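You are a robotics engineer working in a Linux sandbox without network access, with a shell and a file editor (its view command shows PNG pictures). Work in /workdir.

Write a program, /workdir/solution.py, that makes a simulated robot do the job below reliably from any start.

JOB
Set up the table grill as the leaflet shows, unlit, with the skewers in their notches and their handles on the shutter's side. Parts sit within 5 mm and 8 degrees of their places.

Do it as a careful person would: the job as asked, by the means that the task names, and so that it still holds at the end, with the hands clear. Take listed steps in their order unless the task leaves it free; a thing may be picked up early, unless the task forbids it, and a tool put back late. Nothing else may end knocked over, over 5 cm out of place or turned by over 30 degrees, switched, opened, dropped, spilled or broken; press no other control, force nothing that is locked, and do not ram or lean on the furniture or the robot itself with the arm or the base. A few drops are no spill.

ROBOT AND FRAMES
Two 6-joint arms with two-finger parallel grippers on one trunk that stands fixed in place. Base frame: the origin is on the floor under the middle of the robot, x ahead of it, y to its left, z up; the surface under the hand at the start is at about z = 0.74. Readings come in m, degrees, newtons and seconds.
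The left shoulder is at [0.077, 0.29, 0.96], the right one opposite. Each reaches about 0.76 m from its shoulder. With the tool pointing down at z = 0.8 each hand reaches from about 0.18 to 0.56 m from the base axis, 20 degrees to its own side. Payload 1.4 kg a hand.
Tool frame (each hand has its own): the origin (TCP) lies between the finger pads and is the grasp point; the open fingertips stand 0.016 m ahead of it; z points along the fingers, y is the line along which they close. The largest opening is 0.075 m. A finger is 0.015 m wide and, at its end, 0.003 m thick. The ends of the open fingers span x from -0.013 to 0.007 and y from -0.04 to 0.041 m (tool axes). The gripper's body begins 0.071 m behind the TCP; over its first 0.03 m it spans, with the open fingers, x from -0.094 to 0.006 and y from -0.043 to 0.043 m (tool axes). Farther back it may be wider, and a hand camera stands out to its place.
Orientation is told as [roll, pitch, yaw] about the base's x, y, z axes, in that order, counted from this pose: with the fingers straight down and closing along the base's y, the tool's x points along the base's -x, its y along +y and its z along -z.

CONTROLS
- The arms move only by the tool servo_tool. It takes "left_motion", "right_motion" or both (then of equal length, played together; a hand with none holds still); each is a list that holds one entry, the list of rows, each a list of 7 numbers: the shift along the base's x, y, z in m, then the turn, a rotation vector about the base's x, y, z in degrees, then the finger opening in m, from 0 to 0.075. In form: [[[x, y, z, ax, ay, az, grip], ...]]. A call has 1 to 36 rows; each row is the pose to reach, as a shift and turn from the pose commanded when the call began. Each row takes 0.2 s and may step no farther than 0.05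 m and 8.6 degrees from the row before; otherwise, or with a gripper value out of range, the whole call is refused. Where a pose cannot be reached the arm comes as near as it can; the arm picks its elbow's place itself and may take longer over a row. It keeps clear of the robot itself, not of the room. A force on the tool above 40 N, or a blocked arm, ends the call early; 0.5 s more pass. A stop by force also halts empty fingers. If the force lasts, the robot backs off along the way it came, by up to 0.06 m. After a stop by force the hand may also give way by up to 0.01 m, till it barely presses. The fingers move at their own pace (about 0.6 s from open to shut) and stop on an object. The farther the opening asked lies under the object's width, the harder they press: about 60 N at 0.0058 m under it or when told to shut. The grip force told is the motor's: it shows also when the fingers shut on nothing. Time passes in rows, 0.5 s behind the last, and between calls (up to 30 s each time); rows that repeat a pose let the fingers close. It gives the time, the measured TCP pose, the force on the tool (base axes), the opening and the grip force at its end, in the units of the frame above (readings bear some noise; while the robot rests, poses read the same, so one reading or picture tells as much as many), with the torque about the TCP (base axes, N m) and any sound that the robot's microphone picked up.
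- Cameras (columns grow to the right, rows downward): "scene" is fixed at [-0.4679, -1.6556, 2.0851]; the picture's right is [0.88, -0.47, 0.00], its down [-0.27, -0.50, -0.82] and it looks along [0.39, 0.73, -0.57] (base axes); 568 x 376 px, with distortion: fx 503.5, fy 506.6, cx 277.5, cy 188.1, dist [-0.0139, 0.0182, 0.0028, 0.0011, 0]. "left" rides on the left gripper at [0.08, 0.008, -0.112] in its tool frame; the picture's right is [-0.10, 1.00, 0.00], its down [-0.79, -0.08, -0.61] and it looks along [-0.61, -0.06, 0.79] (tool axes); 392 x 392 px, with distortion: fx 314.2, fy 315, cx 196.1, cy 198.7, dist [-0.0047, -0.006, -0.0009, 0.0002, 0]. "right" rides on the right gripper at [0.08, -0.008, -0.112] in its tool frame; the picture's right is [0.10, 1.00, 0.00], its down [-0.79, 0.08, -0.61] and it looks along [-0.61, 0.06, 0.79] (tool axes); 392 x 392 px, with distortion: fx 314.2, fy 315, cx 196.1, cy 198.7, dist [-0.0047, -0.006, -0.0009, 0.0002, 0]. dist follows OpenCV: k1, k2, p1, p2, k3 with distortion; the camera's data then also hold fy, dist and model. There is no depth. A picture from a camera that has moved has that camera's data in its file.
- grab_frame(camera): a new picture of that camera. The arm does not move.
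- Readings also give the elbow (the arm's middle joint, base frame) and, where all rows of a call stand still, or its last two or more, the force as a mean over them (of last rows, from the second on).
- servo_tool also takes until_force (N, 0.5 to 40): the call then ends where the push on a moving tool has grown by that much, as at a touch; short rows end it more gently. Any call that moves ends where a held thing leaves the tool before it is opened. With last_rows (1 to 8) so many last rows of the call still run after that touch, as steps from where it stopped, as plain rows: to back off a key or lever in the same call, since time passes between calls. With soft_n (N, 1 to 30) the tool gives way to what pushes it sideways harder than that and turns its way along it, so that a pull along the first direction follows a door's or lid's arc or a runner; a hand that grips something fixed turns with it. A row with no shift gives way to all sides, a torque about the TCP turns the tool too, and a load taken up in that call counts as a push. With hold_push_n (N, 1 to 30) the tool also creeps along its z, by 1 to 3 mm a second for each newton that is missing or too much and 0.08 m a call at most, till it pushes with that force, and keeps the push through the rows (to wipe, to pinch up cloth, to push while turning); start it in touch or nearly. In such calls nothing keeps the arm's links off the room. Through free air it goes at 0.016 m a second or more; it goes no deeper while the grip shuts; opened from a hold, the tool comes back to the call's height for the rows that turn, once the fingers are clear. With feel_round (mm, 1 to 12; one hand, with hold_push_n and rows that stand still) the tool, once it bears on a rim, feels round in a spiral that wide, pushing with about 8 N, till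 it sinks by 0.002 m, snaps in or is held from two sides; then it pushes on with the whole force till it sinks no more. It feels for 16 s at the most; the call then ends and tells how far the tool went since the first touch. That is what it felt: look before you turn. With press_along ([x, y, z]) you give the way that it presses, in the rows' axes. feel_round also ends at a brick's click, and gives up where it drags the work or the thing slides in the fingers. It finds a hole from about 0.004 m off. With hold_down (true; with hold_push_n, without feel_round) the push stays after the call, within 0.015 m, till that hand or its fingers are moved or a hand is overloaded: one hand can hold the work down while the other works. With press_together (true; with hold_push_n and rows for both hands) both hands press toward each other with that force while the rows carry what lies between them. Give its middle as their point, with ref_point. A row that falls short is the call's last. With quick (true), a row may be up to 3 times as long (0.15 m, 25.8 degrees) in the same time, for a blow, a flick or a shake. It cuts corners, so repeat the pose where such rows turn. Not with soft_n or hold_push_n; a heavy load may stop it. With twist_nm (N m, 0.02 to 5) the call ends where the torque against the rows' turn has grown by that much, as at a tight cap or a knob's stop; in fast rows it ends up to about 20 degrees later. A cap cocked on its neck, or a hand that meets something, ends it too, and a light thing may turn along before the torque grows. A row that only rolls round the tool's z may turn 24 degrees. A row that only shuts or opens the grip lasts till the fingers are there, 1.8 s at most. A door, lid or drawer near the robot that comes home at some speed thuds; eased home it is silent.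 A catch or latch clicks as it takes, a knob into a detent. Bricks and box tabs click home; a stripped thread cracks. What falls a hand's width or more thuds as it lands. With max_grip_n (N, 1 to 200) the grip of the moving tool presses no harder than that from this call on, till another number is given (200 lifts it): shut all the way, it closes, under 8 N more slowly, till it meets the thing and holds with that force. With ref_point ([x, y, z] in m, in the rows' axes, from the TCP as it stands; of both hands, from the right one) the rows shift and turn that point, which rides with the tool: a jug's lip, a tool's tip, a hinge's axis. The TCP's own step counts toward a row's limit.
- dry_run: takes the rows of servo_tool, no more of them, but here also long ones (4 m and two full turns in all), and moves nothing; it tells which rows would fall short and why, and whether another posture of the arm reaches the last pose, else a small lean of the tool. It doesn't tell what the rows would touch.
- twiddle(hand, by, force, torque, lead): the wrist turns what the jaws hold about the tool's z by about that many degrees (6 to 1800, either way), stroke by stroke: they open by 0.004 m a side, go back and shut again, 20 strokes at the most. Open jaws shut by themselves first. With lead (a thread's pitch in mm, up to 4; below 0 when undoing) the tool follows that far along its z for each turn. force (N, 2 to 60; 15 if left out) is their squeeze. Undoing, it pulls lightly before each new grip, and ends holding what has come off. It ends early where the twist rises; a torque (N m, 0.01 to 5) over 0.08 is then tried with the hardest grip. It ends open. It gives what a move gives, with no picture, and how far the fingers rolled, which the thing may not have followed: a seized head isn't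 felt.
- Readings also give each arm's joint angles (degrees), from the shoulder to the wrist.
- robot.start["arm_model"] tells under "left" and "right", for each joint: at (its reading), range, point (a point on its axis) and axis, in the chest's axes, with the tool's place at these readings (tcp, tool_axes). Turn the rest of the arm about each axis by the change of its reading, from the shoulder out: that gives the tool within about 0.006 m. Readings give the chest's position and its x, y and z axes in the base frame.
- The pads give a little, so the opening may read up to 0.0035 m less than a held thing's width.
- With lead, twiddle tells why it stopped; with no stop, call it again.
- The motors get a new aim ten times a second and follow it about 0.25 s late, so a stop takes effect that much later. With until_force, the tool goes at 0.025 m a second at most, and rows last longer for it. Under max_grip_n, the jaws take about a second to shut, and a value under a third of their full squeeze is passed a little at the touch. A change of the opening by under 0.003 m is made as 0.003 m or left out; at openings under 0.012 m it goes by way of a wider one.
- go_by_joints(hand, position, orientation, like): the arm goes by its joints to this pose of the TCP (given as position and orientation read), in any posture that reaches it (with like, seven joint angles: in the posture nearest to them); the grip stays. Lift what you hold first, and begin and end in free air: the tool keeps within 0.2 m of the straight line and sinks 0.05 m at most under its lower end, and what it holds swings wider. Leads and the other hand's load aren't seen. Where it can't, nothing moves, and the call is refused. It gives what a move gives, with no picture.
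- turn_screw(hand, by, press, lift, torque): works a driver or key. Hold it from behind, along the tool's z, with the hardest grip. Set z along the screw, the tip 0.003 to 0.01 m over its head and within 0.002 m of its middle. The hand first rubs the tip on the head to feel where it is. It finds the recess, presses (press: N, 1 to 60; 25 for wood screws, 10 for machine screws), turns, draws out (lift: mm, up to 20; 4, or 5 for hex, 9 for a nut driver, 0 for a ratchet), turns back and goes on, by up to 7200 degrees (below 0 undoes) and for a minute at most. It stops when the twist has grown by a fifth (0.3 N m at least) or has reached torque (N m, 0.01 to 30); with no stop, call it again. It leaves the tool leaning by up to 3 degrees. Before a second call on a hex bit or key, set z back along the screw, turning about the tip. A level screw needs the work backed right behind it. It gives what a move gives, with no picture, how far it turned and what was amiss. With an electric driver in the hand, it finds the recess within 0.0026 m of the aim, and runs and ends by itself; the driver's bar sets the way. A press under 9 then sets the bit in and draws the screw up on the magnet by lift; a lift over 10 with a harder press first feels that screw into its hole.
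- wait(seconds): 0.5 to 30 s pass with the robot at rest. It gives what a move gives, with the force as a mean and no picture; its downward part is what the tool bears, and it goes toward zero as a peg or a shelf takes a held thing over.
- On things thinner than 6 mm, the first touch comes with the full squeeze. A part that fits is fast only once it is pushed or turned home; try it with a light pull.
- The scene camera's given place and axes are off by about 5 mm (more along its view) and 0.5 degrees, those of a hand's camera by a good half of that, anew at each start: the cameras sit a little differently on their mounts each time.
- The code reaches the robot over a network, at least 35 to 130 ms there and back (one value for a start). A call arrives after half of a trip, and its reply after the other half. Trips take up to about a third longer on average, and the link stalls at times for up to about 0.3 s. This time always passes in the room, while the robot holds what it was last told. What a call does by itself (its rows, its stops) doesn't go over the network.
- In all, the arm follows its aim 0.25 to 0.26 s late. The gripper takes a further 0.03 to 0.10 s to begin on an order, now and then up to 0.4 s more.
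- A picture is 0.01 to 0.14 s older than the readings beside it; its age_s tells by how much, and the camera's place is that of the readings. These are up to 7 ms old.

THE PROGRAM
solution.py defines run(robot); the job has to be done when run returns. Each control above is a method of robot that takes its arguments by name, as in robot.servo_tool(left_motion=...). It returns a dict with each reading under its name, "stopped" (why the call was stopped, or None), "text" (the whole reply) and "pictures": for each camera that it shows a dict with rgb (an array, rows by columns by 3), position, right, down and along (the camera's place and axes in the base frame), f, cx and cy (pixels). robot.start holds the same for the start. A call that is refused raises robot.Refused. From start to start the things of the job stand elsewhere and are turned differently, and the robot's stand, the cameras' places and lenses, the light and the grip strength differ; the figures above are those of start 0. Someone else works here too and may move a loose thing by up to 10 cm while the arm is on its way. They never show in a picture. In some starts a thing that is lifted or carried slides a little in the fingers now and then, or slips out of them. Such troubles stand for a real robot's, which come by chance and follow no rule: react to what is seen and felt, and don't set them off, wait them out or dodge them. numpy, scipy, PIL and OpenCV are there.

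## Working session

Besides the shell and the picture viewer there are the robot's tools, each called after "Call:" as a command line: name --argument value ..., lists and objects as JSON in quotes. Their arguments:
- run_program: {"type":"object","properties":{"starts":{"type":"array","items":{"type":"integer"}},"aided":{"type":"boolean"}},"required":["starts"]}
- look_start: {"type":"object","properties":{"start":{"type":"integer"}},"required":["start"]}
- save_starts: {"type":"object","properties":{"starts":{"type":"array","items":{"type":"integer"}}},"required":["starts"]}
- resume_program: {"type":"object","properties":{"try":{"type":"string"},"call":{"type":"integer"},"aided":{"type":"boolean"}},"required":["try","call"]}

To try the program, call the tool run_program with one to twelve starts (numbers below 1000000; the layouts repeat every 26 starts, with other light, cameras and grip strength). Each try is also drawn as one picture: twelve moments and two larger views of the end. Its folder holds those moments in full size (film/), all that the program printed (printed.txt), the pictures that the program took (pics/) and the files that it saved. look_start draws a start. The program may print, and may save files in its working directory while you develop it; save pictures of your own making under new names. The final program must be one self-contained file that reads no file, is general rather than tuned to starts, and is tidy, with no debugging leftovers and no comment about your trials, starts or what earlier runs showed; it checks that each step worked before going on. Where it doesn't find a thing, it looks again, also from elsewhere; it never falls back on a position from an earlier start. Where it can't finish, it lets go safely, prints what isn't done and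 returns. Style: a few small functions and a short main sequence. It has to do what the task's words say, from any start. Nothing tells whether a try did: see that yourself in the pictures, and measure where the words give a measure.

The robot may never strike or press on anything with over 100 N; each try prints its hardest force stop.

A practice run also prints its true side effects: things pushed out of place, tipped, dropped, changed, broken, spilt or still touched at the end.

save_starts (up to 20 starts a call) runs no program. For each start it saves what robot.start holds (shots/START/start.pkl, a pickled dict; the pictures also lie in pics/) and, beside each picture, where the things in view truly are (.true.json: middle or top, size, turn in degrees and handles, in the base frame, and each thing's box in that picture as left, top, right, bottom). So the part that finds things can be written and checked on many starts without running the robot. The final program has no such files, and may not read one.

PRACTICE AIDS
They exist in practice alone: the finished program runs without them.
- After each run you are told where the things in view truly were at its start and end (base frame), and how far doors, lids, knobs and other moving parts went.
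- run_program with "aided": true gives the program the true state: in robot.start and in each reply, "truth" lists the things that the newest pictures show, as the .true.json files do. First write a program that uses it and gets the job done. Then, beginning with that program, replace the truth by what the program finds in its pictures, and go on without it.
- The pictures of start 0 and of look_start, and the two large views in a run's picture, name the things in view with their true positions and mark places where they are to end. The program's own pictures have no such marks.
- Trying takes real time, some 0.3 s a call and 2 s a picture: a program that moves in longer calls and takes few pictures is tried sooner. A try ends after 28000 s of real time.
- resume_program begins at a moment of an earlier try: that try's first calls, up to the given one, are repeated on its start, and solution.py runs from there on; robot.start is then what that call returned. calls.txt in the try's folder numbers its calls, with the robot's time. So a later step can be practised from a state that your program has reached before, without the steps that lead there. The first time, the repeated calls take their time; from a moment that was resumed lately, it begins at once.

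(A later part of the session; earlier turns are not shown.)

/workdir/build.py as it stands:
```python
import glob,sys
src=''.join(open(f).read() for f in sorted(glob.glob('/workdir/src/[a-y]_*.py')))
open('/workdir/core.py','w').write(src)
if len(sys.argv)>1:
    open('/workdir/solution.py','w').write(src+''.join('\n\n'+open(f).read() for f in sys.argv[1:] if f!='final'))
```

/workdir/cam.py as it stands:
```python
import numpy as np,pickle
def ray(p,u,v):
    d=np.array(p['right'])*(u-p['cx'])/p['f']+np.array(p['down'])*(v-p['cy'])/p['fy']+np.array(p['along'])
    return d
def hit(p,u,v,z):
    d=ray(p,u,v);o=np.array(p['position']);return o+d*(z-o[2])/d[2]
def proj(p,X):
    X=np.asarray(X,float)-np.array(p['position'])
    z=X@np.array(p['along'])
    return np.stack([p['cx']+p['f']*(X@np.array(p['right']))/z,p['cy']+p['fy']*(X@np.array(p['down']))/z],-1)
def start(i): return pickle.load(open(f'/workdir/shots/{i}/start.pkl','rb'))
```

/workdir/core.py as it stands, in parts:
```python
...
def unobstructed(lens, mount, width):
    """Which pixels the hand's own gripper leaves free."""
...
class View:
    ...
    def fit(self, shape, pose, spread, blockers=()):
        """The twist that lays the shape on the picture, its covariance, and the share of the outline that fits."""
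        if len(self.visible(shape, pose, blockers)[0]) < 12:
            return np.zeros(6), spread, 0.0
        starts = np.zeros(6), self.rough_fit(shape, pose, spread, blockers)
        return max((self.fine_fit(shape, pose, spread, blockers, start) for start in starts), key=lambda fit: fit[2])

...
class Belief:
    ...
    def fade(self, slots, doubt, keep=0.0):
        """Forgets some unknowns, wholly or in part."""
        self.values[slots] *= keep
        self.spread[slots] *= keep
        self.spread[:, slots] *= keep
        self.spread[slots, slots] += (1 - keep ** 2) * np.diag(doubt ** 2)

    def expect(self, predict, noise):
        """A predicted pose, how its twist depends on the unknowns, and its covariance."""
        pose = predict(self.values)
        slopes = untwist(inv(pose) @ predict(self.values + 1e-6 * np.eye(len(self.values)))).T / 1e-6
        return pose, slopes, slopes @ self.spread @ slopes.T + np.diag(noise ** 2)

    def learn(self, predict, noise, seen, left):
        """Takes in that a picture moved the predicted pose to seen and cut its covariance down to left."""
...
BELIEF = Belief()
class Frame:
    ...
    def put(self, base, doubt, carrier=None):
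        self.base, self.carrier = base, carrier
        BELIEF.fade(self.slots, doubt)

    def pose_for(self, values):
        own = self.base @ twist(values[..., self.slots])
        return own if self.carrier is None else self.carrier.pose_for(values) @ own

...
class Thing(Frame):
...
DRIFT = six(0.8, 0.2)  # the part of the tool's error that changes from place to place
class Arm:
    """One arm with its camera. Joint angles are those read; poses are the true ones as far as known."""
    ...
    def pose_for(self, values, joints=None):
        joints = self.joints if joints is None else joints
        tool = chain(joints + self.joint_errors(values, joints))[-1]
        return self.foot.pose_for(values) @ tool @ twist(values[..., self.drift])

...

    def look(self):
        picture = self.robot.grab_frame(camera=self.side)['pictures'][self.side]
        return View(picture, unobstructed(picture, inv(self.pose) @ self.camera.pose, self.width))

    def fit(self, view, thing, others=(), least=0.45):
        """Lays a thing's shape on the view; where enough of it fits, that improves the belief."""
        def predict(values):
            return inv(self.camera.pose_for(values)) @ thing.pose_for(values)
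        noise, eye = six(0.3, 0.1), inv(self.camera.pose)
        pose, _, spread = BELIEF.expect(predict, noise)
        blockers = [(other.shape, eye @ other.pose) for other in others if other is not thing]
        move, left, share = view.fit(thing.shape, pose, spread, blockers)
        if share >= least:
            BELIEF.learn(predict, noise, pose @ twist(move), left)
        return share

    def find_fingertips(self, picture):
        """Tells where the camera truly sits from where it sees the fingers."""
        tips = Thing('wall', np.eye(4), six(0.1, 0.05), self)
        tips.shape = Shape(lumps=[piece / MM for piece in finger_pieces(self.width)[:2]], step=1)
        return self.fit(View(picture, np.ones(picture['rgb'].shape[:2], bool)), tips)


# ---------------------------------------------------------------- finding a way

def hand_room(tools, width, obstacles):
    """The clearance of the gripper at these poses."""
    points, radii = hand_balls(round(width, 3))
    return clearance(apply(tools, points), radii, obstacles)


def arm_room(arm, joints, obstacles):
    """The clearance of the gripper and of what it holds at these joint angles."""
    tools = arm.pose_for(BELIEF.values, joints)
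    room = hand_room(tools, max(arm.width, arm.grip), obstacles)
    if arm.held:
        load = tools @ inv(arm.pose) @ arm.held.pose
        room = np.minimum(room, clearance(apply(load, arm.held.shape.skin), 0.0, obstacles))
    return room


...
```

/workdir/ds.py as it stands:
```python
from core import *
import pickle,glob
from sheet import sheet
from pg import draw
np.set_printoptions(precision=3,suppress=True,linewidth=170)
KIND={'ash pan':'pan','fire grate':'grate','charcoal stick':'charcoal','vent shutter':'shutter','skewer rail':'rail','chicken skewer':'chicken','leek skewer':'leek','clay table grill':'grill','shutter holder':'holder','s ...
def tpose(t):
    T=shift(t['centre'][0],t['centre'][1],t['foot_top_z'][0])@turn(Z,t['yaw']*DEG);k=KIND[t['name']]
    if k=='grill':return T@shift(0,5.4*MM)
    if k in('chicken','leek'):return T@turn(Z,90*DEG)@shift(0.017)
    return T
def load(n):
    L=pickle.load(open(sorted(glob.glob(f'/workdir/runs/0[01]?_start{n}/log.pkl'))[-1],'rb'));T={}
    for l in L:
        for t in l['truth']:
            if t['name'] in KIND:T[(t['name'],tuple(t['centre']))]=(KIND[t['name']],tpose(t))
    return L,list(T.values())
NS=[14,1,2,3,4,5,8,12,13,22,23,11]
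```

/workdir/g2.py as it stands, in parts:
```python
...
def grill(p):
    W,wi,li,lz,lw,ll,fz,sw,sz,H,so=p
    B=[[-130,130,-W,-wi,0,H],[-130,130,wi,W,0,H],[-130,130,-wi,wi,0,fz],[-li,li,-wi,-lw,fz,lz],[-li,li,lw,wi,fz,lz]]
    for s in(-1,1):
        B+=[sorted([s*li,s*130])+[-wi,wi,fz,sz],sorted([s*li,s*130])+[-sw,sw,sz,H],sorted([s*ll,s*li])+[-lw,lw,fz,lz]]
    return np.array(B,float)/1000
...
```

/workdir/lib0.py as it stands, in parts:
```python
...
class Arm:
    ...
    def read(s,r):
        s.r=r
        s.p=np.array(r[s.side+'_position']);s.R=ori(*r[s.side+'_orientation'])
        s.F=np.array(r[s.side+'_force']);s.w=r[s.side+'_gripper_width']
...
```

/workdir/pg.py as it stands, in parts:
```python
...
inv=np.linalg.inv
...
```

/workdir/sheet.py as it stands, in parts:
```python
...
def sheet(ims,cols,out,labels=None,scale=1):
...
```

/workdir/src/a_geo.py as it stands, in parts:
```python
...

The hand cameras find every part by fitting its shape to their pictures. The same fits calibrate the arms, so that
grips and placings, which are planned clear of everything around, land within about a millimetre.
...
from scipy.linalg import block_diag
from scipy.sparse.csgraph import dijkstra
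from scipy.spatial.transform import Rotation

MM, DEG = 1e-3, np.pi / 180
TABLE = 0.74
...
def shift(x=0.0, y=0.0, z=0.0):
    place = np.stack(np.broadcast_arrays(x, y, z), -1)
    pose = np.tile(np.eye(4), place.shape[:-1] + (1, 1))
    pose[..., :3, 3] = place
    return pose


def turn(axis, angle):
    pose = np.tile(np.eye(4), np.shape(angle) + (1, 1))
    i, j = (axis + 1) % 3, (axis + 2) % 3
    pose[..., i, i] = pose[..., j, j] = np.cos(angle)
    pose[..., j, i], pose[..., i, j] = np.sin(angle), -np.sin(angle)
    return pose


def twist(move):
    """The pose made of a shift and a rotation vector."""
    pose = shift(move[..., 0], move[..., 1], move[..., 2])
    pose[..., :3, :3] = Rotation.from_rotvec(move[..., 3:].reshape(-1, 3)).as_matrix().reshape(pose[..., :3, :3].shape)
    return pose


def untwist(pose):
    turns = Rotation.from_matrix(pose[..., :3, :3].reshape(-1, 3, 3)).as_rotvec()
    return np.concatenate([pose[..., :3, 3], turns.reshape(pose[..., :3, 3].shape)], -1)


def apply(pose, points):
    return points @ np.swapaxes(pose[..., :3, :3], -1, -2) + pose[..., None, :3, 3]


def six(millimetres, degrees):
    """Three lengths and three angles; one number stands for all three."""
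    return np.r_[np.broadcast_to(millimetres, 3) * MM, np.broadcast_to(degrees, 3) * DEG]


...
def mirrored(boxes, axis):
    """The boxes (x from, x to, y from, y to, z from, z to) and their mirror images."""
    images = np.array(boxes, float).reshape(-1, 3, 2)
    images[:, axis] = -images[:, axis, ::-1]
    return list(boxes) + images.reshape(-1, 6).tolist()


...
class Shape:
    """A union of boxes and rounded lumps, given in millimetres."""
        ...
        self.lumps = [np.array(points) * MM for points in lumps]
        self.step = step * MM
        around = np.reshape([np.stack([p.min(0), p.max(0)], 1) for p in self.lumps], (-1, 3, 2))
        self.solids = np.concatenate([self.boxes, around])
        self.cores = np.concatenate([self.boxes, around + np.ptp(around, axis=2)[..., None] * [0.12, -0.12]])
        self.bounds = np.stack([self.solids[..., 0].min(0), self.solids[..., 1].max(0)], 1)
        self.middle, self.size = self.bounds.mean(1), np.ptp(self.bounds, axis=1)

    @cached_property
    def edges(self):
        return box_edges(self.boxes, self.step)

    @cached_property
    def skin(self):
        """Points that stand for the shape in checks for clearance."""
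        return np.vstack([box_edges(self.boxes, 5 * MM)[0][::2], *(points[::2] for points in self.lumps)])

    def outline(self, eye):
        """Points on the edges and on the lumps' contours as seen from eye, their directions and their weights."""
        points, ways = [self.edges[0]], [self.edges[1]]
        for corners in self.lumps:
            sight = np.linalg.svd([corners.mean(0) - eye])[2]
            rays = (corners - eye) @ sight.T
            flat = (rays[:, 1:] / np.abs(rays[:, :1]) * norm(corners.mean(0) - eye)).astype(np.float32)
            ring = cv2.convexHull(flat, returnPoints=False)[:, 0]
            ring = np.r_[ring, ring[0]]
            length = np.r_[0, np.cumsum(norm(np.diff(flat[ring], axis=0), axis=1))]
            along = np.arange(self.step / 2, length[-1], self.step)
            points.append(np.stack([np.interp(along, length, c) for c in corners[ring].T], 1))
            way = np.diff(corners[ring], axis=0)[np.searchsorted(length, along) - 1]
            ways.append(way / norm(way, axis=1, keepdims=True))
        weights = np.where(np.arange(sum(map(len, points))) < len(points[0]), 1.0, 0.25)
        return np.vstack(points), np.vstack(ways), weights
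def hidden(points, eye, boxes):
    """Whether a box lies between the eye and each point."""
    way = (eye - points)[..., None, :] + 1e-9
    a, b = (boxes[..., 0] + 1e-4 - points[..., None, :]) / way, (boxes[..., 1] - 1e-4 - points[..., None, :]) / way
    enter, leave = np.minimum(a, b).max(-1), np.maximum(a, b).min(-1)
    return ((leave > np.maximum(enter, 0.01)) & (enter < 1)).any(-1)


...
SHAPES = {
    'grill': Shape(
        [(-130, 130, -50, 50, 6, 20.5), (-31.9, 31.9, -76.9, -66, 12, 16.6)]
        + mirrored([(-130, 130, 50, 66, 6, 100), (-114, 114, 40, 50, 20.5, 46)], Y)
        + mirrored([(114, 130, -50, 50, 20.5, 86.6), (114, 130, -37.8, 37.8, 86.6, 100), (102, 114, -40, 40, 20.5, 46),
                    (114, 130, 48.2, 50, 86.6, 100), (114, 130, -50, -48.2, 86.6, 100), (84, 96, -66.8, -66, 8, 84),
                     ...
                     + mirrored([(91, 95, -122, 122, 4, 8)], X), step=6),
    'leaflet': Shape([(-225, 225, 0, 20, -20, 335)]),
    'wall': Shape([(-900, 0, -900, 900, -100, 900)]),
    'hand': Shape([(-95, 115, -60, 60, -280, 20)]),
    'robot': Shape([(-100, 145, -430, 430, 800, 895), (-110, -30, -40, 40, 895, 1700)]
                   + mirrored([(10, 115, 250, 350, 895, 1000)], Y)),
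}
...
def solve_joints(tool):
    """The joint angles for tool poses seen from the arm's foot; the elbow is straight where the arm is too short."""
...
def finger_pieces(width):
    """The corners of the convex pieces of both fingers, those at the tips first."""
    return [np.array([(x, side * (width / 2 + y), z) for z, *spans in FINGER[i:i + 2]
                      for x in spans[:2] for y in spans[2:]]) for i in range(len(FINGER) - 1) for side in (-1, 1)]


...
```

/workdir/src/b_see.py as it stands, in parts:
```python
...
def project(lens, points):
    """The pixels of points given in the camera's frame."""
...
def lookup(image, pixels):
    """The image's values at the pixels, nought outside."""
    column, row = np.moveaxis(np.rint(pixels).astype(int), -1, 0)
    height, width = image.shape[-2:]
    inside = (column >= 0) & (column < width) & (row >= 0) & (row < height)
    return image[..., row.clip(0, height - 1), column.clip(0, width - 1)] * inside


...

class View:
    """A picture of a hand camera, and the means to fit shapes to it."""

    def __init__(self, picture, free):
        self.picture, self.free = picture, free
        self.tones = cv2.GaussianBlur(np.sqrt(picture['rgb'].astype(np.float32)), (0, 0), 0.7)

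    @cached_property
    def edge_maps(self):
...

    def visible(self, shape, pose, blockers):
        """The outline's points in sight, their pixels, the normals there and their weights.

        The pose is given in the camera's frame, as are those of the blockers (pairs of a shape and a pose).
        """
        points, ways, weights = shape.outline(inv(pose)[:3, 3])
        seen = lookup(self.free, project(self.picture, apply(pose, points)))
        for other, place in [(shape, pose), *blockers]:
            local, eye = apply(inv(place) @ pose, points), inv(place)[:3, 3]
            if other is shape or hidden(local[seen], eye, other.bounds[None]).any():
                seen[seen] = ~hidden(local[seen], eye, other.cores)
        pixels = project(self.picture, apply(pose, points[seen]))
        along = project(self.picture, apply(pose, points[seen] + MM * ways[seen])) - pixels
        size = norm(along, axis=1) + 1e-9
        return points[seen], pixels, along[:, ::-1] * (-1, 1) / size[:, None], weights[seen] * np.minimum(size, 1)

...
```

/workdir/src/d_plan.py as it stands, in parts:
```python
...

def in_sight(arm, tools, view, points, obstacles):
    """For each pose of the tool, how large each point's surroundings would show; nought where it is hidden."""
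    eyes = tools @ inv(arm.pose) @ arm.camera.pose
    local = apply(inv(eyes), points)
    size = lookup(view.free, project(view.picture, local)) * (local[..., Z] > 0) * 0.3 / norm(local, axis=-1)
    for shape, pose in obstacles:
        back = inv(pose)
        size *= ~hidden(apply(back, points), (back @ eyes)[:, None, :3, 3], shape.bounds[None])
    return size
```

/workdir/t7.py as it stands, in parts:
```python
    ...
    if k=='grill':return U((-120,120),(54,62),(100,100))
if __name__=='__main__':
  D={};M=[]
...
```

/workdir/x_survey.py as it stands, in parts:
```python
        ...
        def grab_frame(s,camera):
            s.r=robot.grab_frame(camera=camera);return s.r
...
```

```bash
cd /workdir; python - <<'E'
s=open('src/b_see.py').read()
s=s.replace('''    def visible(self''','''    @cached_property
    def colours(self):
        """How well each pixel suits each of the COLOURS, judged against the wood of the table."""
        logs = np.log(cv2.GaussianBlur(self.picture['rgb'].astype(np.float32), (0, 0), 0.8) + 4)
        light, warm, green = np.moveaxis(logs @ np.float32([[1 / 3, 1, -0.45], [1 / 3, 0, 1], [1 / 3, -1, -0.55]]), -1, 0)
        wood = self.free * np.exp(-((warm - 0.42) / 0.12) ** 2 - ((green - 0.02) / 0.05) ** 2) + 1e-6
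        for _ in range(3):
            warm, green = warm - np.average(warm, weights=wood), green - np.average(green, weights=wood)
            wood = self.free * np.exp(-(warm / 0.09) ** 2 - (green / 0.025) ** 2) + 1e-6
        light = light - np.average(light, weights=wood)
        light = light - cv2.blur(light * wood, (91, 91)) / (cv2.blur(wood, (91, 91)) + 0.01)
        grey, ruddy = expit((-0.17 - warm) / 0.03) * expit((0.04 - green) / 0.02), expit((warm - 0.2) / 0.05)
        yellow = expit((green - 0.09 * warm + 0.01) / 0.02)
        leek = expit((green - 0.09) / 0.02) * expit((0.3 - warm) / 0.05)
        return np.float32([grey * expit(-light / 0.06), grey * expit(light / 0.06), ruddy * (1 - yellow), ruddy * yellow, leek])

    def visible(self''').replace("class View:","DARK, PALE, RED, AMBER, GREEN = range(5)\n\n\nclass View:")
open('src/b_see.py','w').write(s)
s=open('src/a_geo.py').read()
s=s.replace("from scipy.spatial.transform import Rotation","from scipy.spatial.transform import Rotation\nfrom scipy.special import expit")
open('src/a_geo.py','w').write(s)
E
python build.py; cat > t8.py <<'E'
from ds import *
import sys
CELL=0.003
def mosaic(views,G,height):
    x,y=np.meshgrid(np.arange(-0.5,0.52,CELL),np.arange(-0.3,0.36,CELL));P=np.stack([x,y,0*x+height],-1)
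    S=0;W=1e-6;C=0
    for v,eye in views:
        E=inv(eye)@G;loc=apply(E,P);px=project(v.picture,loc);e=inv(E)[:3,3];d=norm(loc,axis=-1)
        w=lookup(v.free,px)*(loc[...,2]>0)*((e[2]-height)/d)**6/d**2*~hidden(P,e,SHAPES['grill'].bounds[None])
        S=S+lookup(v.colours,px)*w;W=W+w;C=C+lookup(np.moveaxis(v.picture['rgb'],-1,0),px)*w
    return S/W,C/W
ims=[]
for n in map(int,sys.argv[1:]):
    L,T=load(n);G=[p for k,p in T if k=='grill'][0]
    V=[(View(l['pic'],l['free']),l['eye']) for l in L if l['grill'] is not None]
    S,C=mosaic(V,G,0.012)
    ims+=[np.moveaxis(C,0,-1)[::-1].astype(np.uint8),(np.moveaxis(S,0,-1)@[[0,0,255],[255,255,255],[255,0,0],[255,200,0],[0,255,0]]).clip(0,255)[::-1].astype(np.uint8)]
sheet(ims,4,'view/a.png',None,1.4)
E
python t8.py 14 1 8 4 11 23 22 12
```

```text
(no output)
```

View /workdir/view/a.png

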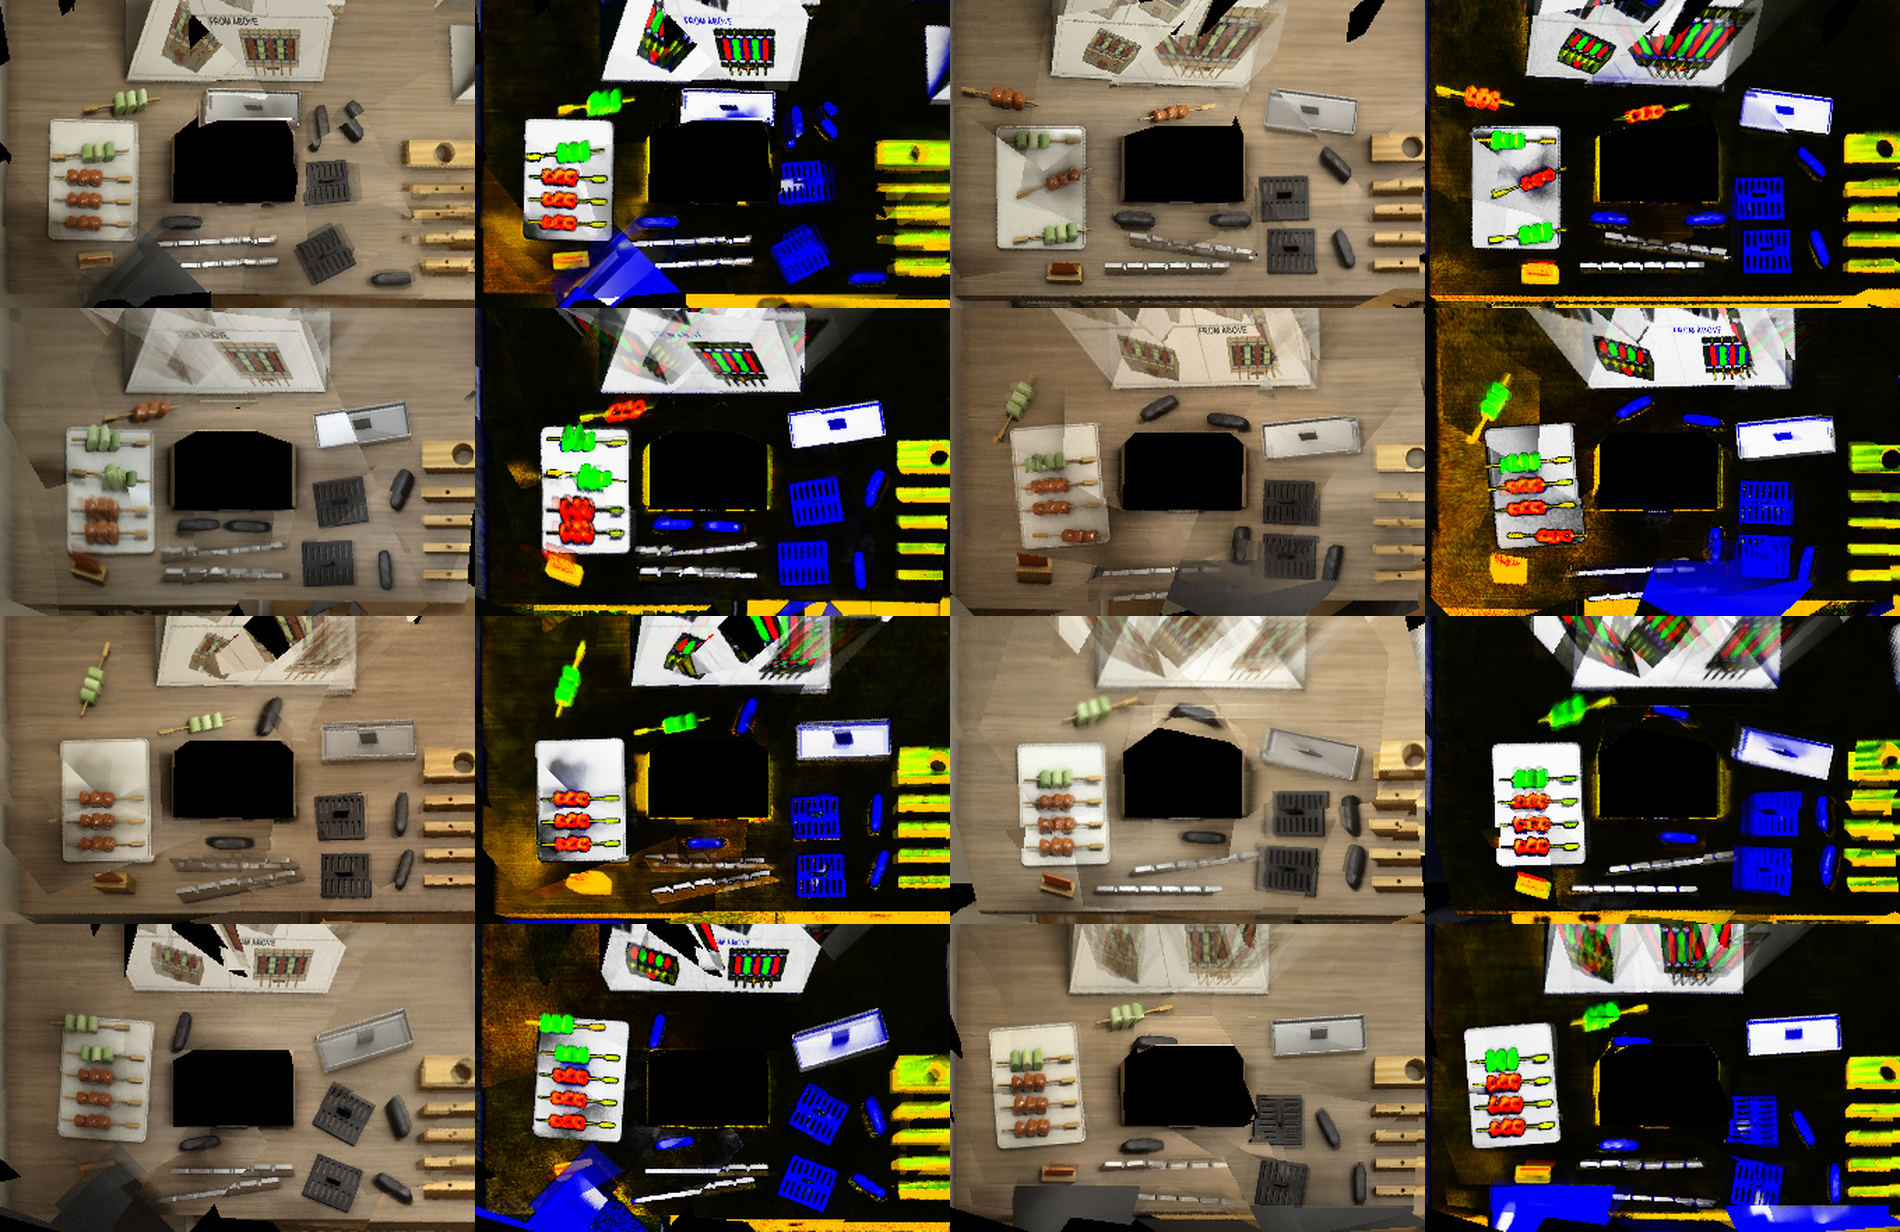

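```bash
cd /workdir; python - <<'E'
s=open('src/c_arm.py').read()
a=s.index('    def look(self):')
s=s[:a]+'''    def look(self):
        picture = self.robot.grab_frame(camera=self.side)['pictures'][self.side]
        return Shot(self, picture, unobstructed(picture, inv(self.pose) @ self.camera.pose, self.width))

    def find_fingertips(self, picture):
        """Tells where the camera truly sits from where it sees the fingers."""
        tips = Thing('hand', np.eye(4), six(0.1, 0.05), self)
        tips.shape = Shape(lumps=[piece / MM for piece in finger_pieces(self.width)[:2]], step=1)
        Shot(self, picture, np.ones(picture['rgb'].shape[:2], bool)).locate(tips)


class Shot(View):
    """A view together with the arm's posture when it was taken."""

    def __init__(self, arm, picture, free):
        super().__init__(picture, free)
        self.arm, self.joints = arm, arm.joints

    def eye_for(self, values):
        camera = self.arm.camera
        return self.arm.pose_for(values, self.joints) @ camera.base @ twist(values[..., camera.slots])

    @property
    def eye(self):
        return self.eye_for(BELIEF.values)

    def locate(self, thing, others=(), least=0.5):
        """The share of a thing's outline that can be laid on edges; if that is enough, the belief learns from it."""
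        def predict(values):
            return inv(self.eye_for(values)) @ thing.pose_for(values)
        noise, back = six(0.3, 0.1), inv(self.eye)
        pose, _, spread = BELIEF.expect(predict, noise)
        blockers = [(other.shape, back @ other.pose) for other in others if other is not thing]
        move, left, share = self.fit(thing.shape, pose, spread, blockers)
        if share >= least:
            BELIEF.learn(predict, noise, pose @ twist(move), left)
        return share

    def sees(self, thing, others=()):
        """How many points of a thing's outline are in sight."""
        back = inv(self.eye)
        blockers = [(other.shape, back @ other.pose) for other in others if other is not thing]
        return len(self.visible(thing.shape, back @ thing.pose, blockers)[0])
'''
open('src/c_arm.py','w').write(s)
s=open('src/a_geo.py').read()
s=s.replace("'leaflet': Shape([(-225, 225, 0, 20, -20, 335)]),","'leaflet': Shape([(-210, 210, 0, 2, 0, 330)], step=6),")
s=s.replace("from scipy.sparse","from scipy.ndimage import maximum_filter\nfrom scipy.sparse")
open('src/a_geo.py','w').write(s)
E
cat > src/e_find.py <<'E'


# ---------------------------------------------------------------- finding things

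CELL = 3 * MM
# What each kind looks like from above: its height, and patches (colour, weight, x from, x to, y from, y to).


def patch(colour, length, width, border=9):
    """A rectangle of one colour with none of that colour round it."""
    x, y = length / 2, width / 2
    return [(colour, 1, -x, x, -y, y)] + [
        (colour, -0.3, *sides) for sides in ((-x, x, y + 3, y + 3 + border), (-x, x, -y - 3 - border, -y - 3),
                                             (x + 3, x + 3 + border, -y, y), (-x - 3 - border, -x - 3, -y, y))]


HANDLE = [(AMBER, 0.3, -98, -72, -4, 4), (AMBER, -0.3, 72, 98, -4, 4)]
PATTERNS = {
    'leaflet': (4, [(PALE, 1, -210, 210, 3, 15), (PALE, -0.8, -210, 210, -15, -3), (PALE, -0.2, 216, 250, 3, 15),
                    (PALE, -0.2, -250, -216, 3, 15)]),
    'platter': (5, patch(PALE, 188, 258)),
    'pan': (6, patch(PALE, 196, 72) + [(DARK, 0.15, -15, 15, -8, 8)]),
    'grate': (4, patch(DARK, 108, 95)),
    'rail': (23, patch(PALE, 256, 7, 6)),
    'charcoal': (12, patch(DARK, 78, 22, 6)),
    'chicken': (13, patch(RED, 68, 22, 6) + HANDLE),
    'leek': (13, patch(GREEN, 66, 24, 6) + HANDLE),
    'holder': (14, patch(AMBER, 70, 32) + [(RED, 0.8, -35, 35, -16, 16)]),
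}


def from_above(shots, frame, extent, height, obstacles, images):
    """The shots' images blended on a level plane in the frame, and where any of them shows it."""
    x, y = np.meshgrid(np.arange(*extent[:2], CELL), np.arange(*extent[2:], CELL), indexing='ij')
    points = apply(frame, np.stack([x, y, np.full(x.shape, height)], -1))
    total, weights = 0, 0
    for shot in shots:
        eye = shot.eye
        local = apply(inv(eye), points)
        pixels, distance = project(shot.picture, local), norm(local, axis=-1)
        seen = lookup(shot.free, pixels) & (local[..., Z] > 0)
        for shape, pose in obstacles:
            seen[seen] = ~hidden(apply(inv(pose), points[seen]), (inv(pose) @ eye)[:3, 3], shape.bounds[None])
        weight = seen * ((eye[Z, 3] - points[..., Z]) / distance) ** 8 / distance ** 2
        total, weights = total + weight * lookup(images(shot), pixels), weights + weight
    return np.float32(total / (weights + 1e-9)), weights > 0


def matches(maps, patches, frame, extent, angles, count):
    """The best places of a pattern in the maps, each as a score and a pose."""
    reach = int(np.hypot(*np.abs([p[2:] for p in patches]).reshape(-1, 2, 2).max((0, 2))) * MM / CELL) + 1
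    u, v = np.mgrid[-reach:reach + 1, -reach:reach + 1] * CELL / MM
    scores = np.zeros((len(angles),) + maps.shape[1:], np.float32)
    for score, angle in zip(scores, angles):
        x, y, kernels = u * np.cos(angle) + v * np.sin(angle), v * np.cos(angle) - u * np.sin(angle), {}
        for colour, weight, x0, x1, y0, y1 in patches:
            inside = (np.minimum(np.minimum(x - x0, x1 - x), np.minimum(y - y0, y1 - y)) * MM / CELL + 0.5).clip(0, 1)
            kernels[colour] = kernels.get(colour, 0) + weight * inside / inside.sum()
        for colour, kernel in kernels.items():
            score += cv2.filter2D(maps[colour], -1, np.float32(kernel), borderType=cv2.BORDER_CONSTANT)
    best, which = scores.max(0), scores.argmax(0)
    peaks = np.argwhere(best == maximum_filter(best, 7))
    return [(best[i, j], frame @ shift(extent[0] + i * CELL, extent[2] + j * CELL) @ turn(Z, angles[which[i, j]]))
            for i, j in peaks[np.argsort(-best[tuple(peaks.T)])[:count]]]


def grill_guesses(shot):
    """Places where bright strips look like the grill's rim."""
    frame, extent = shift(z=TABLE), (0.1, 0.8, -0.45, 0.75)
    light, seen = from_above([shot], frame, extent, 0.1, [], lambda shot: np.log(shot.tones.sum(-1) + 3))
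    fine, coarse = (cv2.GaussianBlur(light, (0, 0), s) / (cv2.GaussianBlur(np.float32(seen), (0, 0), s) + 1e-6) for s in (1.3, 5))
    cream = 1 - from_above([shot], frame, extent, 0.1, [], lambda shot: shot.colours.max(0))[0]
    ridges = ((fine - coarse) / 0.06).clip(-1, 1) * seen
    rim = [(0, 0.35, -130, 130, 50, 66), (0, 0.35, -130, 130, -66, -50), (0, 0.15, 114, 130, -38, 38),
           (0, 0.15, -130, -114, -38, 38)]
    return matches(np.minimum(ridges, ridges * cream)[None], rim, frame, extent, np.arange(-180, 0, 4) * DEG, 4)
E
python build.py; cat > t9.py <<'E'
from ds import *
import time
from cam import start
import core
for n in NS:
    L,T=load(n);G=[p for k,p in T if k=='grill'][0]
    class R:start=start(n)
    BELIEF.__init__();A={s:Arm(R,s) for s in('left','right')}
    for s,a in A.items():a.find_fingertips(R.start['pictures'][s])
    g=Thing('grill',G,six(1,1));out=[]
    for l in L:
        if l['grill'] is not None:break
        a=A[l['side']];a.joints=solve_joints(inv(a.foot.base)@l['reading']);sh=Shot(a,l['pic'],l['free']);t=time.time()
        res=[]
        for rank,(s,P) in enumerate(grill_guesses(sh)):
            g.put(P,six((6,6,.1),(.1,.1,3)));q=sh.locate(g,least=2);e=untwist(inv(G)@P)
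            ok=norm(e[:2])<0.05 and abs(e[5])<0.2
            if ok or q>0.5:res.append('%s%d:%.2f/%.2f/%d'%('*' if ok else '',rank,s,q,sh.sees(g)))
        out.append(' '.join(res))
    print(n,' | '.join(out),round(time.time()-t,1))
E
python t9.py
```

```text
14 *0:0.29/0.92/312 |  |  | *0:0.62/0.94/766 1:0.59/0.93/984 3:0.43/0.59/840 |  1.0
1  |  | *0:0.63/0.93/1092 1:0.51/0.54/679 2:0.45/0.72/1088 3:0.44/0.59/635 | *1:0.28/0.95/381 | *0:0.69/0.88/1110 *1:0.44/0.88/1068 2:0.41/0.63/926 | *0:0.71/0.93/858 1:0.49/0.67/951 2:0.45/0.52/438 *3:0.38/0.93/704 0.7
2  |  | *0:0.67/0.90/1057 *1:0.38/0.90/999 *2:0.34/0.91/1019 3:0.33/0.74/615 | *0:0.28/0.93/377 3:0.16/0.55/438 | *0:0.73/0.91/998 1:0.52/0.68/916 *2:0.51/0.91/1002 *3:0.44/0.91/953 0.9
3 *2:0.38/0.90/715 |  | *0:0.80/0.93/1080 1:0.46/0.93/1090 *2:0.43/0.93/1081 3:0.41/0.68/1084 |  | 3:0.30/0.86/653 | *0:0.79/0.90/1020 *1:0.48/0.90/1066 2:0.46/0.73/1089 *3:0.45/0.90/975 | *0:0.55/0.88/769 1:0.36/0.69/779 2:0.32/0.59/819 *3:0.31/0.88/716 |  | *0:0.44/0.92/632 1:0.34/0.92/792 2:0.28/0.54/982 3:0.23/0.56/511 | *0:0.74/0.93/1053 1:0.44/0.90/1089 2:0.42/0.53/732 1.1
4 *0:0.44/0.95/673 1:0.37/0.70/821 2:0.35/0.55/1079 3:0.30/0.60/1020 |  | 0:0.58/0.89/1020 1:0.43/0.90/783 2:0.40/0.50/567 3:0.39/0.90/687 | 0:0.52/0.75/999 1:0.37/0.91/850 2:0.36/0.92/729 3:0.35/0.92/601 | *3:0.43/0.89/674 1.1
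5  |  | *0:0.57/0.92/1106 3:0.35/0.74/808 | *0:0.29/0.93/607 *3:0.18/0.93/708 | *0:0.77/0.89/1103 *1:0.49/0.89/1109 *2:0.43/0.88/1087 1.3
8  |  | *2:0.39/0.79/1044 |  | *0:0.72/0.89/1030 *1:0.44/0.89/771 *2:0.41/0.89/894 3:0.35/0.89/1067 | *2:0.42/0.80/1069 | *1:0.40/0.81/1006 | 3:0.23/0.56/231 | *0:0.34/0.77/960 1:0.28/0.76/1029 *3:0.21/0.78/787 | *0:0.47/0.83/982 1.0
12 *0:0.43/0.92/946 2:0.27/0.93/881 3:0.24/0.57/995 | *2:0.39/0.90/632 | *0:0.48/0.95/615 *1:0.28/0.95/670 2:0.26/0.71/576 3:0.25/0.58/472 | *0:0.20/0.96/177 | *0:0.71/0.92/1009 *1:0.51/0.92/959 2:0.48/0.67/786 0.9
13  |  | 0:0.42/0.93/1078 2:0.42/0.93/1101 3:0.39/0.79/1069 |  | *0:0.47/0.87/997 | 0:0.40/0.54/709 *1:0.39/0.92/1043 | *0:0.53/0.94/1002 *1:0.44/0.93/1017 *2:0.39/0.94/1017 3:0.35/0.52/568 |  | *0:0.47/0.94/899 1:0.44/0.94/857 *2:0.35/0.95/1053 3:0.31/0.71/698 | 0:0.51/0.64/852 *1:0.50/0.89/975 2:0.47/0.56/1028 1.3
22 *0:0.31/0.96/277 |  |  | *0:0.83/0.91/1009 *2:0.46/0.90/1108 *3:0.44/0.91/968 |  1.3
23 3:0.36/0.51/500 |  | *1:0.42/0.88/1007 3:0.39/0.60/1096 | *0:0.18/0.85/503 | 1:0.47/0.65/1104 | *0:0.49/0.87/1014 | *0:0.54/0.86/999 0.8
11  |  | 0:0.59/0.80/817 *1:0.59/0.92/1077 *2:0.44/0.92/1073 3:0.42/0.53/782 | *0:0.32/0.92/430 *3:0.19/0.92/579 | *0:0.57/0.92/1102 1:0.53/0.92/1101 *2:0.45/0.93/1068 3:0.42/0.52/976 | *0:0.63/0.90/1015 *1:0.54/0.90/829 3:0.41/0.76/681 0.8
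```

```bash
cd /workdir; python - <<'E'
s=open('src/a_geo.py').read()
s=s.replace("""    'wall': Shape([(-900, 0, -900, 900, -100, 900)]),
""","""    # Where the hands never go, seen from the grill: its work place ends there.
    'beyond': Shape([(-1400, -480, -900, 900, -100, 900), (410, 900, -280, 400, 0, 35), (450, 900, 150, 400, 0, 350)]),
    # Where things may be that have not been found yet, seen from the grill and from the robot.
    'unsurveyed': Shape([(-900, 900, -300, 400, 0, 60), (-330, 270, 170, 400, 0, 120), (-330, 270, 230, 400, 0, 300)]),
    'unknown': Shape([(150, 900, -900, 900, 700, 850), (520, 900, -900, 900, 700, 1050)]),
""")
open('src/a_geo.py','w').write(s)
s=open('src/d_plan.py').read()
a=s.index('def in_sight')
s=s[:a]+'''def in_sight(shot, tools, points, obstacles):
    """How large each point's surroundings would show in such a shot from each pose of the tool; nought if hidden."""
    eyes = tools @ inv(shot.arm.pose) @ shot.arm.camera.pose
    local = apply(inv(eyes), points)
    seen = lookup(shot.free, project(shot.picture, local)) & (local[..., Z] > 0)
    for shape, pose in obstacles:
        back, (rows, columns) = inv(pose), np.nonzero(seen)
        seen[rows, columns] = ~hidden(apply(back, points)[columns], (back @ eyes)[rows, :3, 3], shape.bounds[None])
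    return seen * 0.3 * (eyes[:, None, Z, 3] - points[:, Z]) / np.sum(local ** 2, -1)
'''
open('src/d_plan.py','w').write(s)
s=open('src/a_geo.py').read()
s=s.replace("""    'robot': Shape([(-100, 145, -430, 430, 800, 895), (-110, -30, -40, 40, 895, 1700)]
                   + mirrored([(10, 115, 250, 350, 895, 1000)], Y)),""","""    'trunk': Shape([(-100, 145, -430, 430, 800, 895)]),
    'shoulders': Shape([(-110, -30, -40, 40, 895, 1700)] + mirrored([(10, 115, 250, 350, 895, 1000)], Y)),""")
open('src/a_geo.py','w').write(s)
s=open('src/e_find.py').read()
s=s.replace("""    cream = 1 - from_above([shot], frame, extent, 0.1, [], lambda shot: shot.colours.max(0))[0]
""","").replace("np.minimum(ridges, ridges * cream)[None]","ridges[None]")
s+='''

def detect(shots, grill, wanted):
    """The likeliest poses of the wanted things (a list of kinds) on the table, each with its kind and score."""
    screens, found = [(grill.shape, grill.pose), (SHAPES['trunk'], np.eye(4))], []
    for kind in filter(wanted.count, PATTERNS):
        height, patches = PATTERNS[kind]
        maps, seen = from_above(shots, grill.pose, WORK_PLACE, height * MM, screens, lambda shot: shot.colours)
        angles = np.zeros(1) if kind == 'leaflet' else np.arange(0, 360 if kind in SKEWERS else 180, 3) * DEG
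        for score, pose in matches(maps, patches, grill.pose, WORK_PLACE, angles, 30):
            points = apply(pose, SHAPES[kind].skin * (0.8, 0.5, 1))
            taken = [(k, p) for k, p, _ in found if k != 'platter' or kind not in SKEWERS]
            if score > 0.3 and [k for k, *_ in found].count(kind) < wanted.count(kind) and not any(
                    covers(*other, points) > 0.15 for other in taken):
                found.append((kind, pose, score))
    return found


def covers(kind, pose, points):
    """The share of the points that lie over a thing; a leaflet's picture reaches far behind it."""
    bounds = SHAPES[kind].bounds[:2] + (((-0.05, 0.05), (0, 0.4)) if kind == 'leaflet' else 0)
    local = apply(inv(pose), points)[:, :2]
    return np.mean(((local > bounds[:, 0]) & (local < bounds[:, 1])).all(1))
'''
s=s.replace("CELL = 3 * MM\n","CELL = 3 * MM\nWORK_PLACE = (-0.48, 0.42, -0.28, 0.28)  # x from, x to, y from, y to, seen from the grill\nSKEWERS = ('chicken', 'leek')\n")
open('src/e_find.py','w').write(s)
E
python build.py; cat > t10.py <<'E'
from ds import *
import time,sys
from cam import start
WANT=['leaflet','platter','pan','holder']+['grate','rail','leek']*2+['charcoal']*4+['chicken']*3
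def replay(n):
    L,T=load(n);G=[p for k,p in T if k=='grill'][0]
    class R:start=start(n)
    BELIEF.__init__();A={s:Arm(R,s) for s in('left','right')}
    for s,a in A.items():a.find_fingertips(R.start['pictures'][s])
    g=Thing('grill',G,six((.1,.1,.1),(.1,.1,.1)));S=[]
    for l in L[2:]:
        a=A[l['side']];j=solve_joints(inv(a.foot.base)@l['reading']);BELIEF.fade(a.drift,DRIFT,0.5);a.joints=j;sh=Shot(a,l['pic'],l['free'])
        if sh.sees(g)>300:sh.locate(g,least=0.7)
        S.append(sh)
    return S,g,T
if __name__=='__main__':
  for n in NS[int(sys.argv[1])::2]:
    S,g,T=replay(n);t=time.time();F=detect(S,g,WANT);out=[]
    for k,p,s in F:
        if k=='leaflet':out.append('leaflet %s %.2f'%((inv(g.pose)@p)[:2,3],s));continue
        e=min((untwist(inv(q)@p@turn(Z,a)) for kk,q in T if kk==k for a in([0] if k in SKEWERS else [0,np.pi])),key=lambda e:norm(e[:2])+0.01*abs(e[5]))
        bad=norm(e[:2])>0.005 or abs(e[5])>5*DEG or s<0.5
        if bad:out.append('%s %.2f (%.0f %.0f %.0f)'%(k,s,e[0]/MM,e[1]/MM,e[5]/DEG))
    print(n,len(F),'/',len(WANT),round(time.time()-t,1),'; '.join(out))
E
export OMP_NUM_THREADS=1; (python t10.py 0 > /tmp/o0 & python t10.py 1 > /tmp/o1; wait); cat /tmp/o0 /tmp/o1; python t9.py | cut -c1-260
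```

```text
14 17 / 17 6.4 leaflet [-0.015  0.194] 0.84; platter 0.48 (-4 1 -2); pan 0.71 (2 5 1); rail 0.71 (10 -4 -0); charcoal 0.84 (-1 -7 -1); charcoal 0.43 (-1 32 -2); chicken 0.76 (4 5 1); chicken 0.72 (6 2 -2); chicken 0.68 (5 2 -2); leek 0.83 (-5 -6 -2); leek 0.77 (-9 -13 -6); holder 0.75 (-7 -1 1)
2 17 / 17 7.7 leaflet [0.09  0.206] 0.79; chicken 0.72 (4 3 1); leek 0.68 (8 5 -0)
4 17 / 17 6.5 leaflet [0.057 0.197] 0.83; platter 0.43 (-1 1 -2); rail 0.76 (8 -2 0); charcoal 0.73 (-1 5 2); leek 0.74 (2 7 2); leek 0.59 (37 -3 139); holder 0.49 (-31 2 -77)
8 17 / 17 9.6 leaflet [-0.018  0.185] 0.80; platter 0.47 (-2 3 -0); charcoal 0.79 (4 7 4); chicken 0.55 (-7 -13 -6); leek 0.77 (-4 -4 -4); holder 0.70 (-6 -4 2)
13 17 / 17 8.1 leaflet [0.027 0.215] 0.85; pan 0.74 (-8 -4 0); charcoal 0.79 (-1 5 -1); charcoal 0.69 (-1 0 5); chicken 0.85 (5 3 1); chicken 0.51 (-7 -13 -2); leek 0.88 (4 3 1); leek 0.87 (5 3 1); holder 0.77 (-7 -3 -2)
23 17 / 17 5.8 leaflet [0.03  0.218] 0.79; charcoal 0.66 (-4 -6 -1); leek 0.56 (4 13 4); holder 0.87 (-3 -4 -0)
1 17 / 17 5.4 leaflet [-0.069  0.188] 0.59; charcoal 0.77 (1 -9 -1); charcoal 0.49 (-0 6 -2); chicken 0.63 (-3 -12 -4); chicken 0.47 (22 1 -2); leek 0.83 (-1 -5 -3)
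3 17 / 17 6.1 leaflet [0.018 0.209] 0.81; leek 0.73 (-5 6 7)
5 17 / 17 7.2 leaflet [0.057 0.215] 0.79; platter 0.44 (-2 2 -0); grate 0.72 (4 -5 -1); grate 0.69 (5 2 -0); charcoal 0.76 (6 -2 -1); leek 0.72 (4 5 3); leek 0.54 (7 -5 -1)
12 17 / 17 6.3 leaflet [-0.033  0.221] 0.79; platter 0.47 (-2 1 1); pan 0.82 (1 8 3); rail 0.59 (25 -1 -0); charcoal 0.83 (2 -5 2); charcoal 0.71 (2 -5 -1); charcoal 0.67 (-5 -4 4); chicken 0.77 (3 4 1); leek 0.78 (2 7 4); leek 0.63 (-3 -5 -6)
22 17 / 17 6.7 leaflet [-0.003  0.218] 0.79; platter 0.44 (-4 -2 1); charcoal 0.77 (-0 -7 -2); charcoal 0.75 (6 -7 1); leek 0.73 (5 1 0); holder 0.58 (-5 7 22)
11 17 / 17 6.1 leaflet [0.051 0.218] 0.83; grate 0.66 (5 1 2); charcoal 0.68 (6 -6 -2); charcoal 0.67 (6 -5 -3); chicken 0.71 (5 1 -1); leek 0.46 (6 -0 143); holder 0.47 (22 -2 -43)
14 *3:0.32/0.92/328 |  |  | *0:0.66/0.94/779 1:0.63/0.93/984 3:0.47/0.50/1018 |  1.2
1  |  | *0:0.67/0.93/1090 1:0.56/0.92/1090 2:0.54/0.51/674 3:0.53/0.59/1101 |  | *0:0.76/0.88/1109 *1:0.52/0.88/1107 3:0.50/0.66/1101 | *0:0.74/0.93/858 1:0.57/0.67/954 *2:0.55/0.93/978 0.9
2  |  | *0:0.83/0.90/1060 1:0.53/0.90/990 2:0.52/0.64/933 3:0.51/0.89/1083 |  | *0:0.77/0.91/998 1:0.56/0.68/928 *2:0.55/0.91/1002 *3:0.50/0.91/953 0.9
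3 *0:0.51/0.90/715 |  | *0:0.84/0.93/1080 *1:0.51/0.93/1083 2:0.50/0.68/1084 3:0.49/0.93/1090 |  |  | *0:0.86/0.90/1020 *1:0.54/0.90/984 *2:0.52/0.90/1066 3:0.50/0.60/1089 | *0:0.62/0.88/769 2:0.46/0.67/793 3:0.44/0.58/811 |  | *0:0.47/0.92/632 | *0:0.79/0.93/
4 1:0.46/0.52/858 *2:0.46/0.95/691 *3:0.46/0.95/673 |  | 0:0.61/0.89/1039 1:0.47/0.89/1035 | 0:0.56/0.60/1007 1:0.55/0.60/949 2:0.51/0.91/850 3:0.43/0.75/1060 |  0.9
5  |  | *0:0.67/0.92/1106 *3:0.45/0.92/1092 |  | *0:0.87/0.89/1103 *1:0.57/0.88/1087 2:0.56/0.68/1063 *3:0.55/0.89/1109 0.9
8  |  | *2:0.52/0.79/1044 3:0.52/0.81/952 |  | *0:0.81/0.89/1030 *1:0.51/0.89/771 2:0.50/0.89/1066 *3:0.49/0.89/894 | *2:0.55/0.80/1069 | *0:0.55/0.80/1006 3:0.52/0.80/1004 |  | 1:0.50/0.75/932 *2:0.50/0.78/955 3:0.50/0.74/913 | *0:0.58/0.83/981 1.3
12 *0:0.51/0.92/946 1:0.41/0.53/924 | *3:0.41/0.90/632 | *0:0.53/0.95/615 |  | *0:0.76/0.92/1009 *1:0.55/0.92/959 2:0.51/0.91/920 3:0.51/0.67/786 1.3
13  |  | 0:0.50/0.93/1078 1:0.47/0.69/1101 2:0.46/0.93/1018 3:0.46/0.51/959 |  | *0:0.74/0.87/1011 | 0:0.51/0.60/1044 *1:0.47/0.92/1043 2:0.46/0.55/693 *3:0.45/0.92/1079 | *0:0.66/0.94/1002 *1:0.54/0.93/1017 *2:0.49/0.94/1017 3:0.48/0.67/937 |  | *0:0.60/0.94/
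22  |  |  | *0:0.85/0.91/1009 *1:0.58/0.90/958 *3:0.50/0.90/1108 |  1.3
23  |  | *0:0.59/0.88/1024 2:0.55/0.59/1096 |  | 1:0.57/0.90/1084 2:0.55/0.91/1104 *3:0.53/0.92/1091 | *0:0.61/0.87/1014 | *0:0.63/0.86/999 1.2
11  |  | 0:0.62/0.80/817 *1:0.62/0.92/1077 *3:0.47/0.92/1073 |  | *0:0.60/0.92/1102 1:0.57/0.92/1101 2:0.52/0.54/1085 | *0:0.66/0.90/1015 *1:0.57/0.90/829 2:0.53/0.88/1047 1.4
```

```bash
cd /workdir; python - <<'E'
s=open('src/b_see.py').read()
s=s.replace('''        light = light - np.average(light''','''        warm = warm - (cv2.medianBlur(np.uint8(warm.clip(0, 0.3) * 255), 101) / 255) * (warm / 0.1).clip(0, 1)  # shade is warmer
        light = light - np.average(light''')
open('src/b_see.py','w').write(s)
E
python build.py; export OMP_NUM_THREADS=1; sed -i 's/>0.005 or abs(e\[5\])>5\*DEG or s<0.5/>0.009 or abs(e[5])>7*DEG or s<0.4/' t10.py; (python t10.py 0 > /tmp/o0 & python t10.py 1 > /tmp/o1; wait); cat /tmp/o0 /tmp/o1; python t8.py 4 11 22 1
```

```text
14 17 / 17 7.7 leaflet [-0.015  0.194] 0.84; rail 0.71 (10 -4 -0); charcoal 0.43 (-1 32 -2); leek 0.77 (-9 -13 -6)
2 17 / 17 8.3 leaflet [0.09  0.206] 0.79; leek 0.68 (8 5 -0)
4 17 / 17 8.4 leaflet [0.057 0.197] 0.83; leek 0.56 (37 -3 139); holder 0.58 (-31 2 -77)
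8 17 / 17 9.9 leaflet [-0.018  0.185] 0.80; chicken 0.54 (-7 -13 -6)
13 17 / 17 9.3 leaflet [0.027 0.215] 0.85; chicken 0.50 (-7 -13 -2)
23 17 / 17 8.3 leaflet [0.03  0.218] 0.79; leek 0.58 (4 13 4)
1 17 / 17 7.7 leaflet [-0.069  0.188] 0.59; charcoal 0.77 (1 -9 -1); chicken 0.61 (-3 -12 -4); chicken 0.47 (22 1 -2)
3 17 / 17 10.2 leaflet [0.018 0.209] 0.81; leek 0.70 (-5 6 7)
5 17 / 17 7.2 leaflet [0.057 0.215] 0.79; leek 0.51 (7 -5 -1)
12 17 / 17 6.8 leaflet [-0.033  0.221] 0.79; rail 0.59 (25 -1 -0)
22 17 / 17 6.2 leaflet [-0.003  0.218] 0.79; charcoal 0.75 (6 -7 1)
11 17 / 17 7.8 leaflet [0.051 0.218] 0.83; leek 0.45 (6 -0 143); holder 0.52 (16 -2 -16)
```

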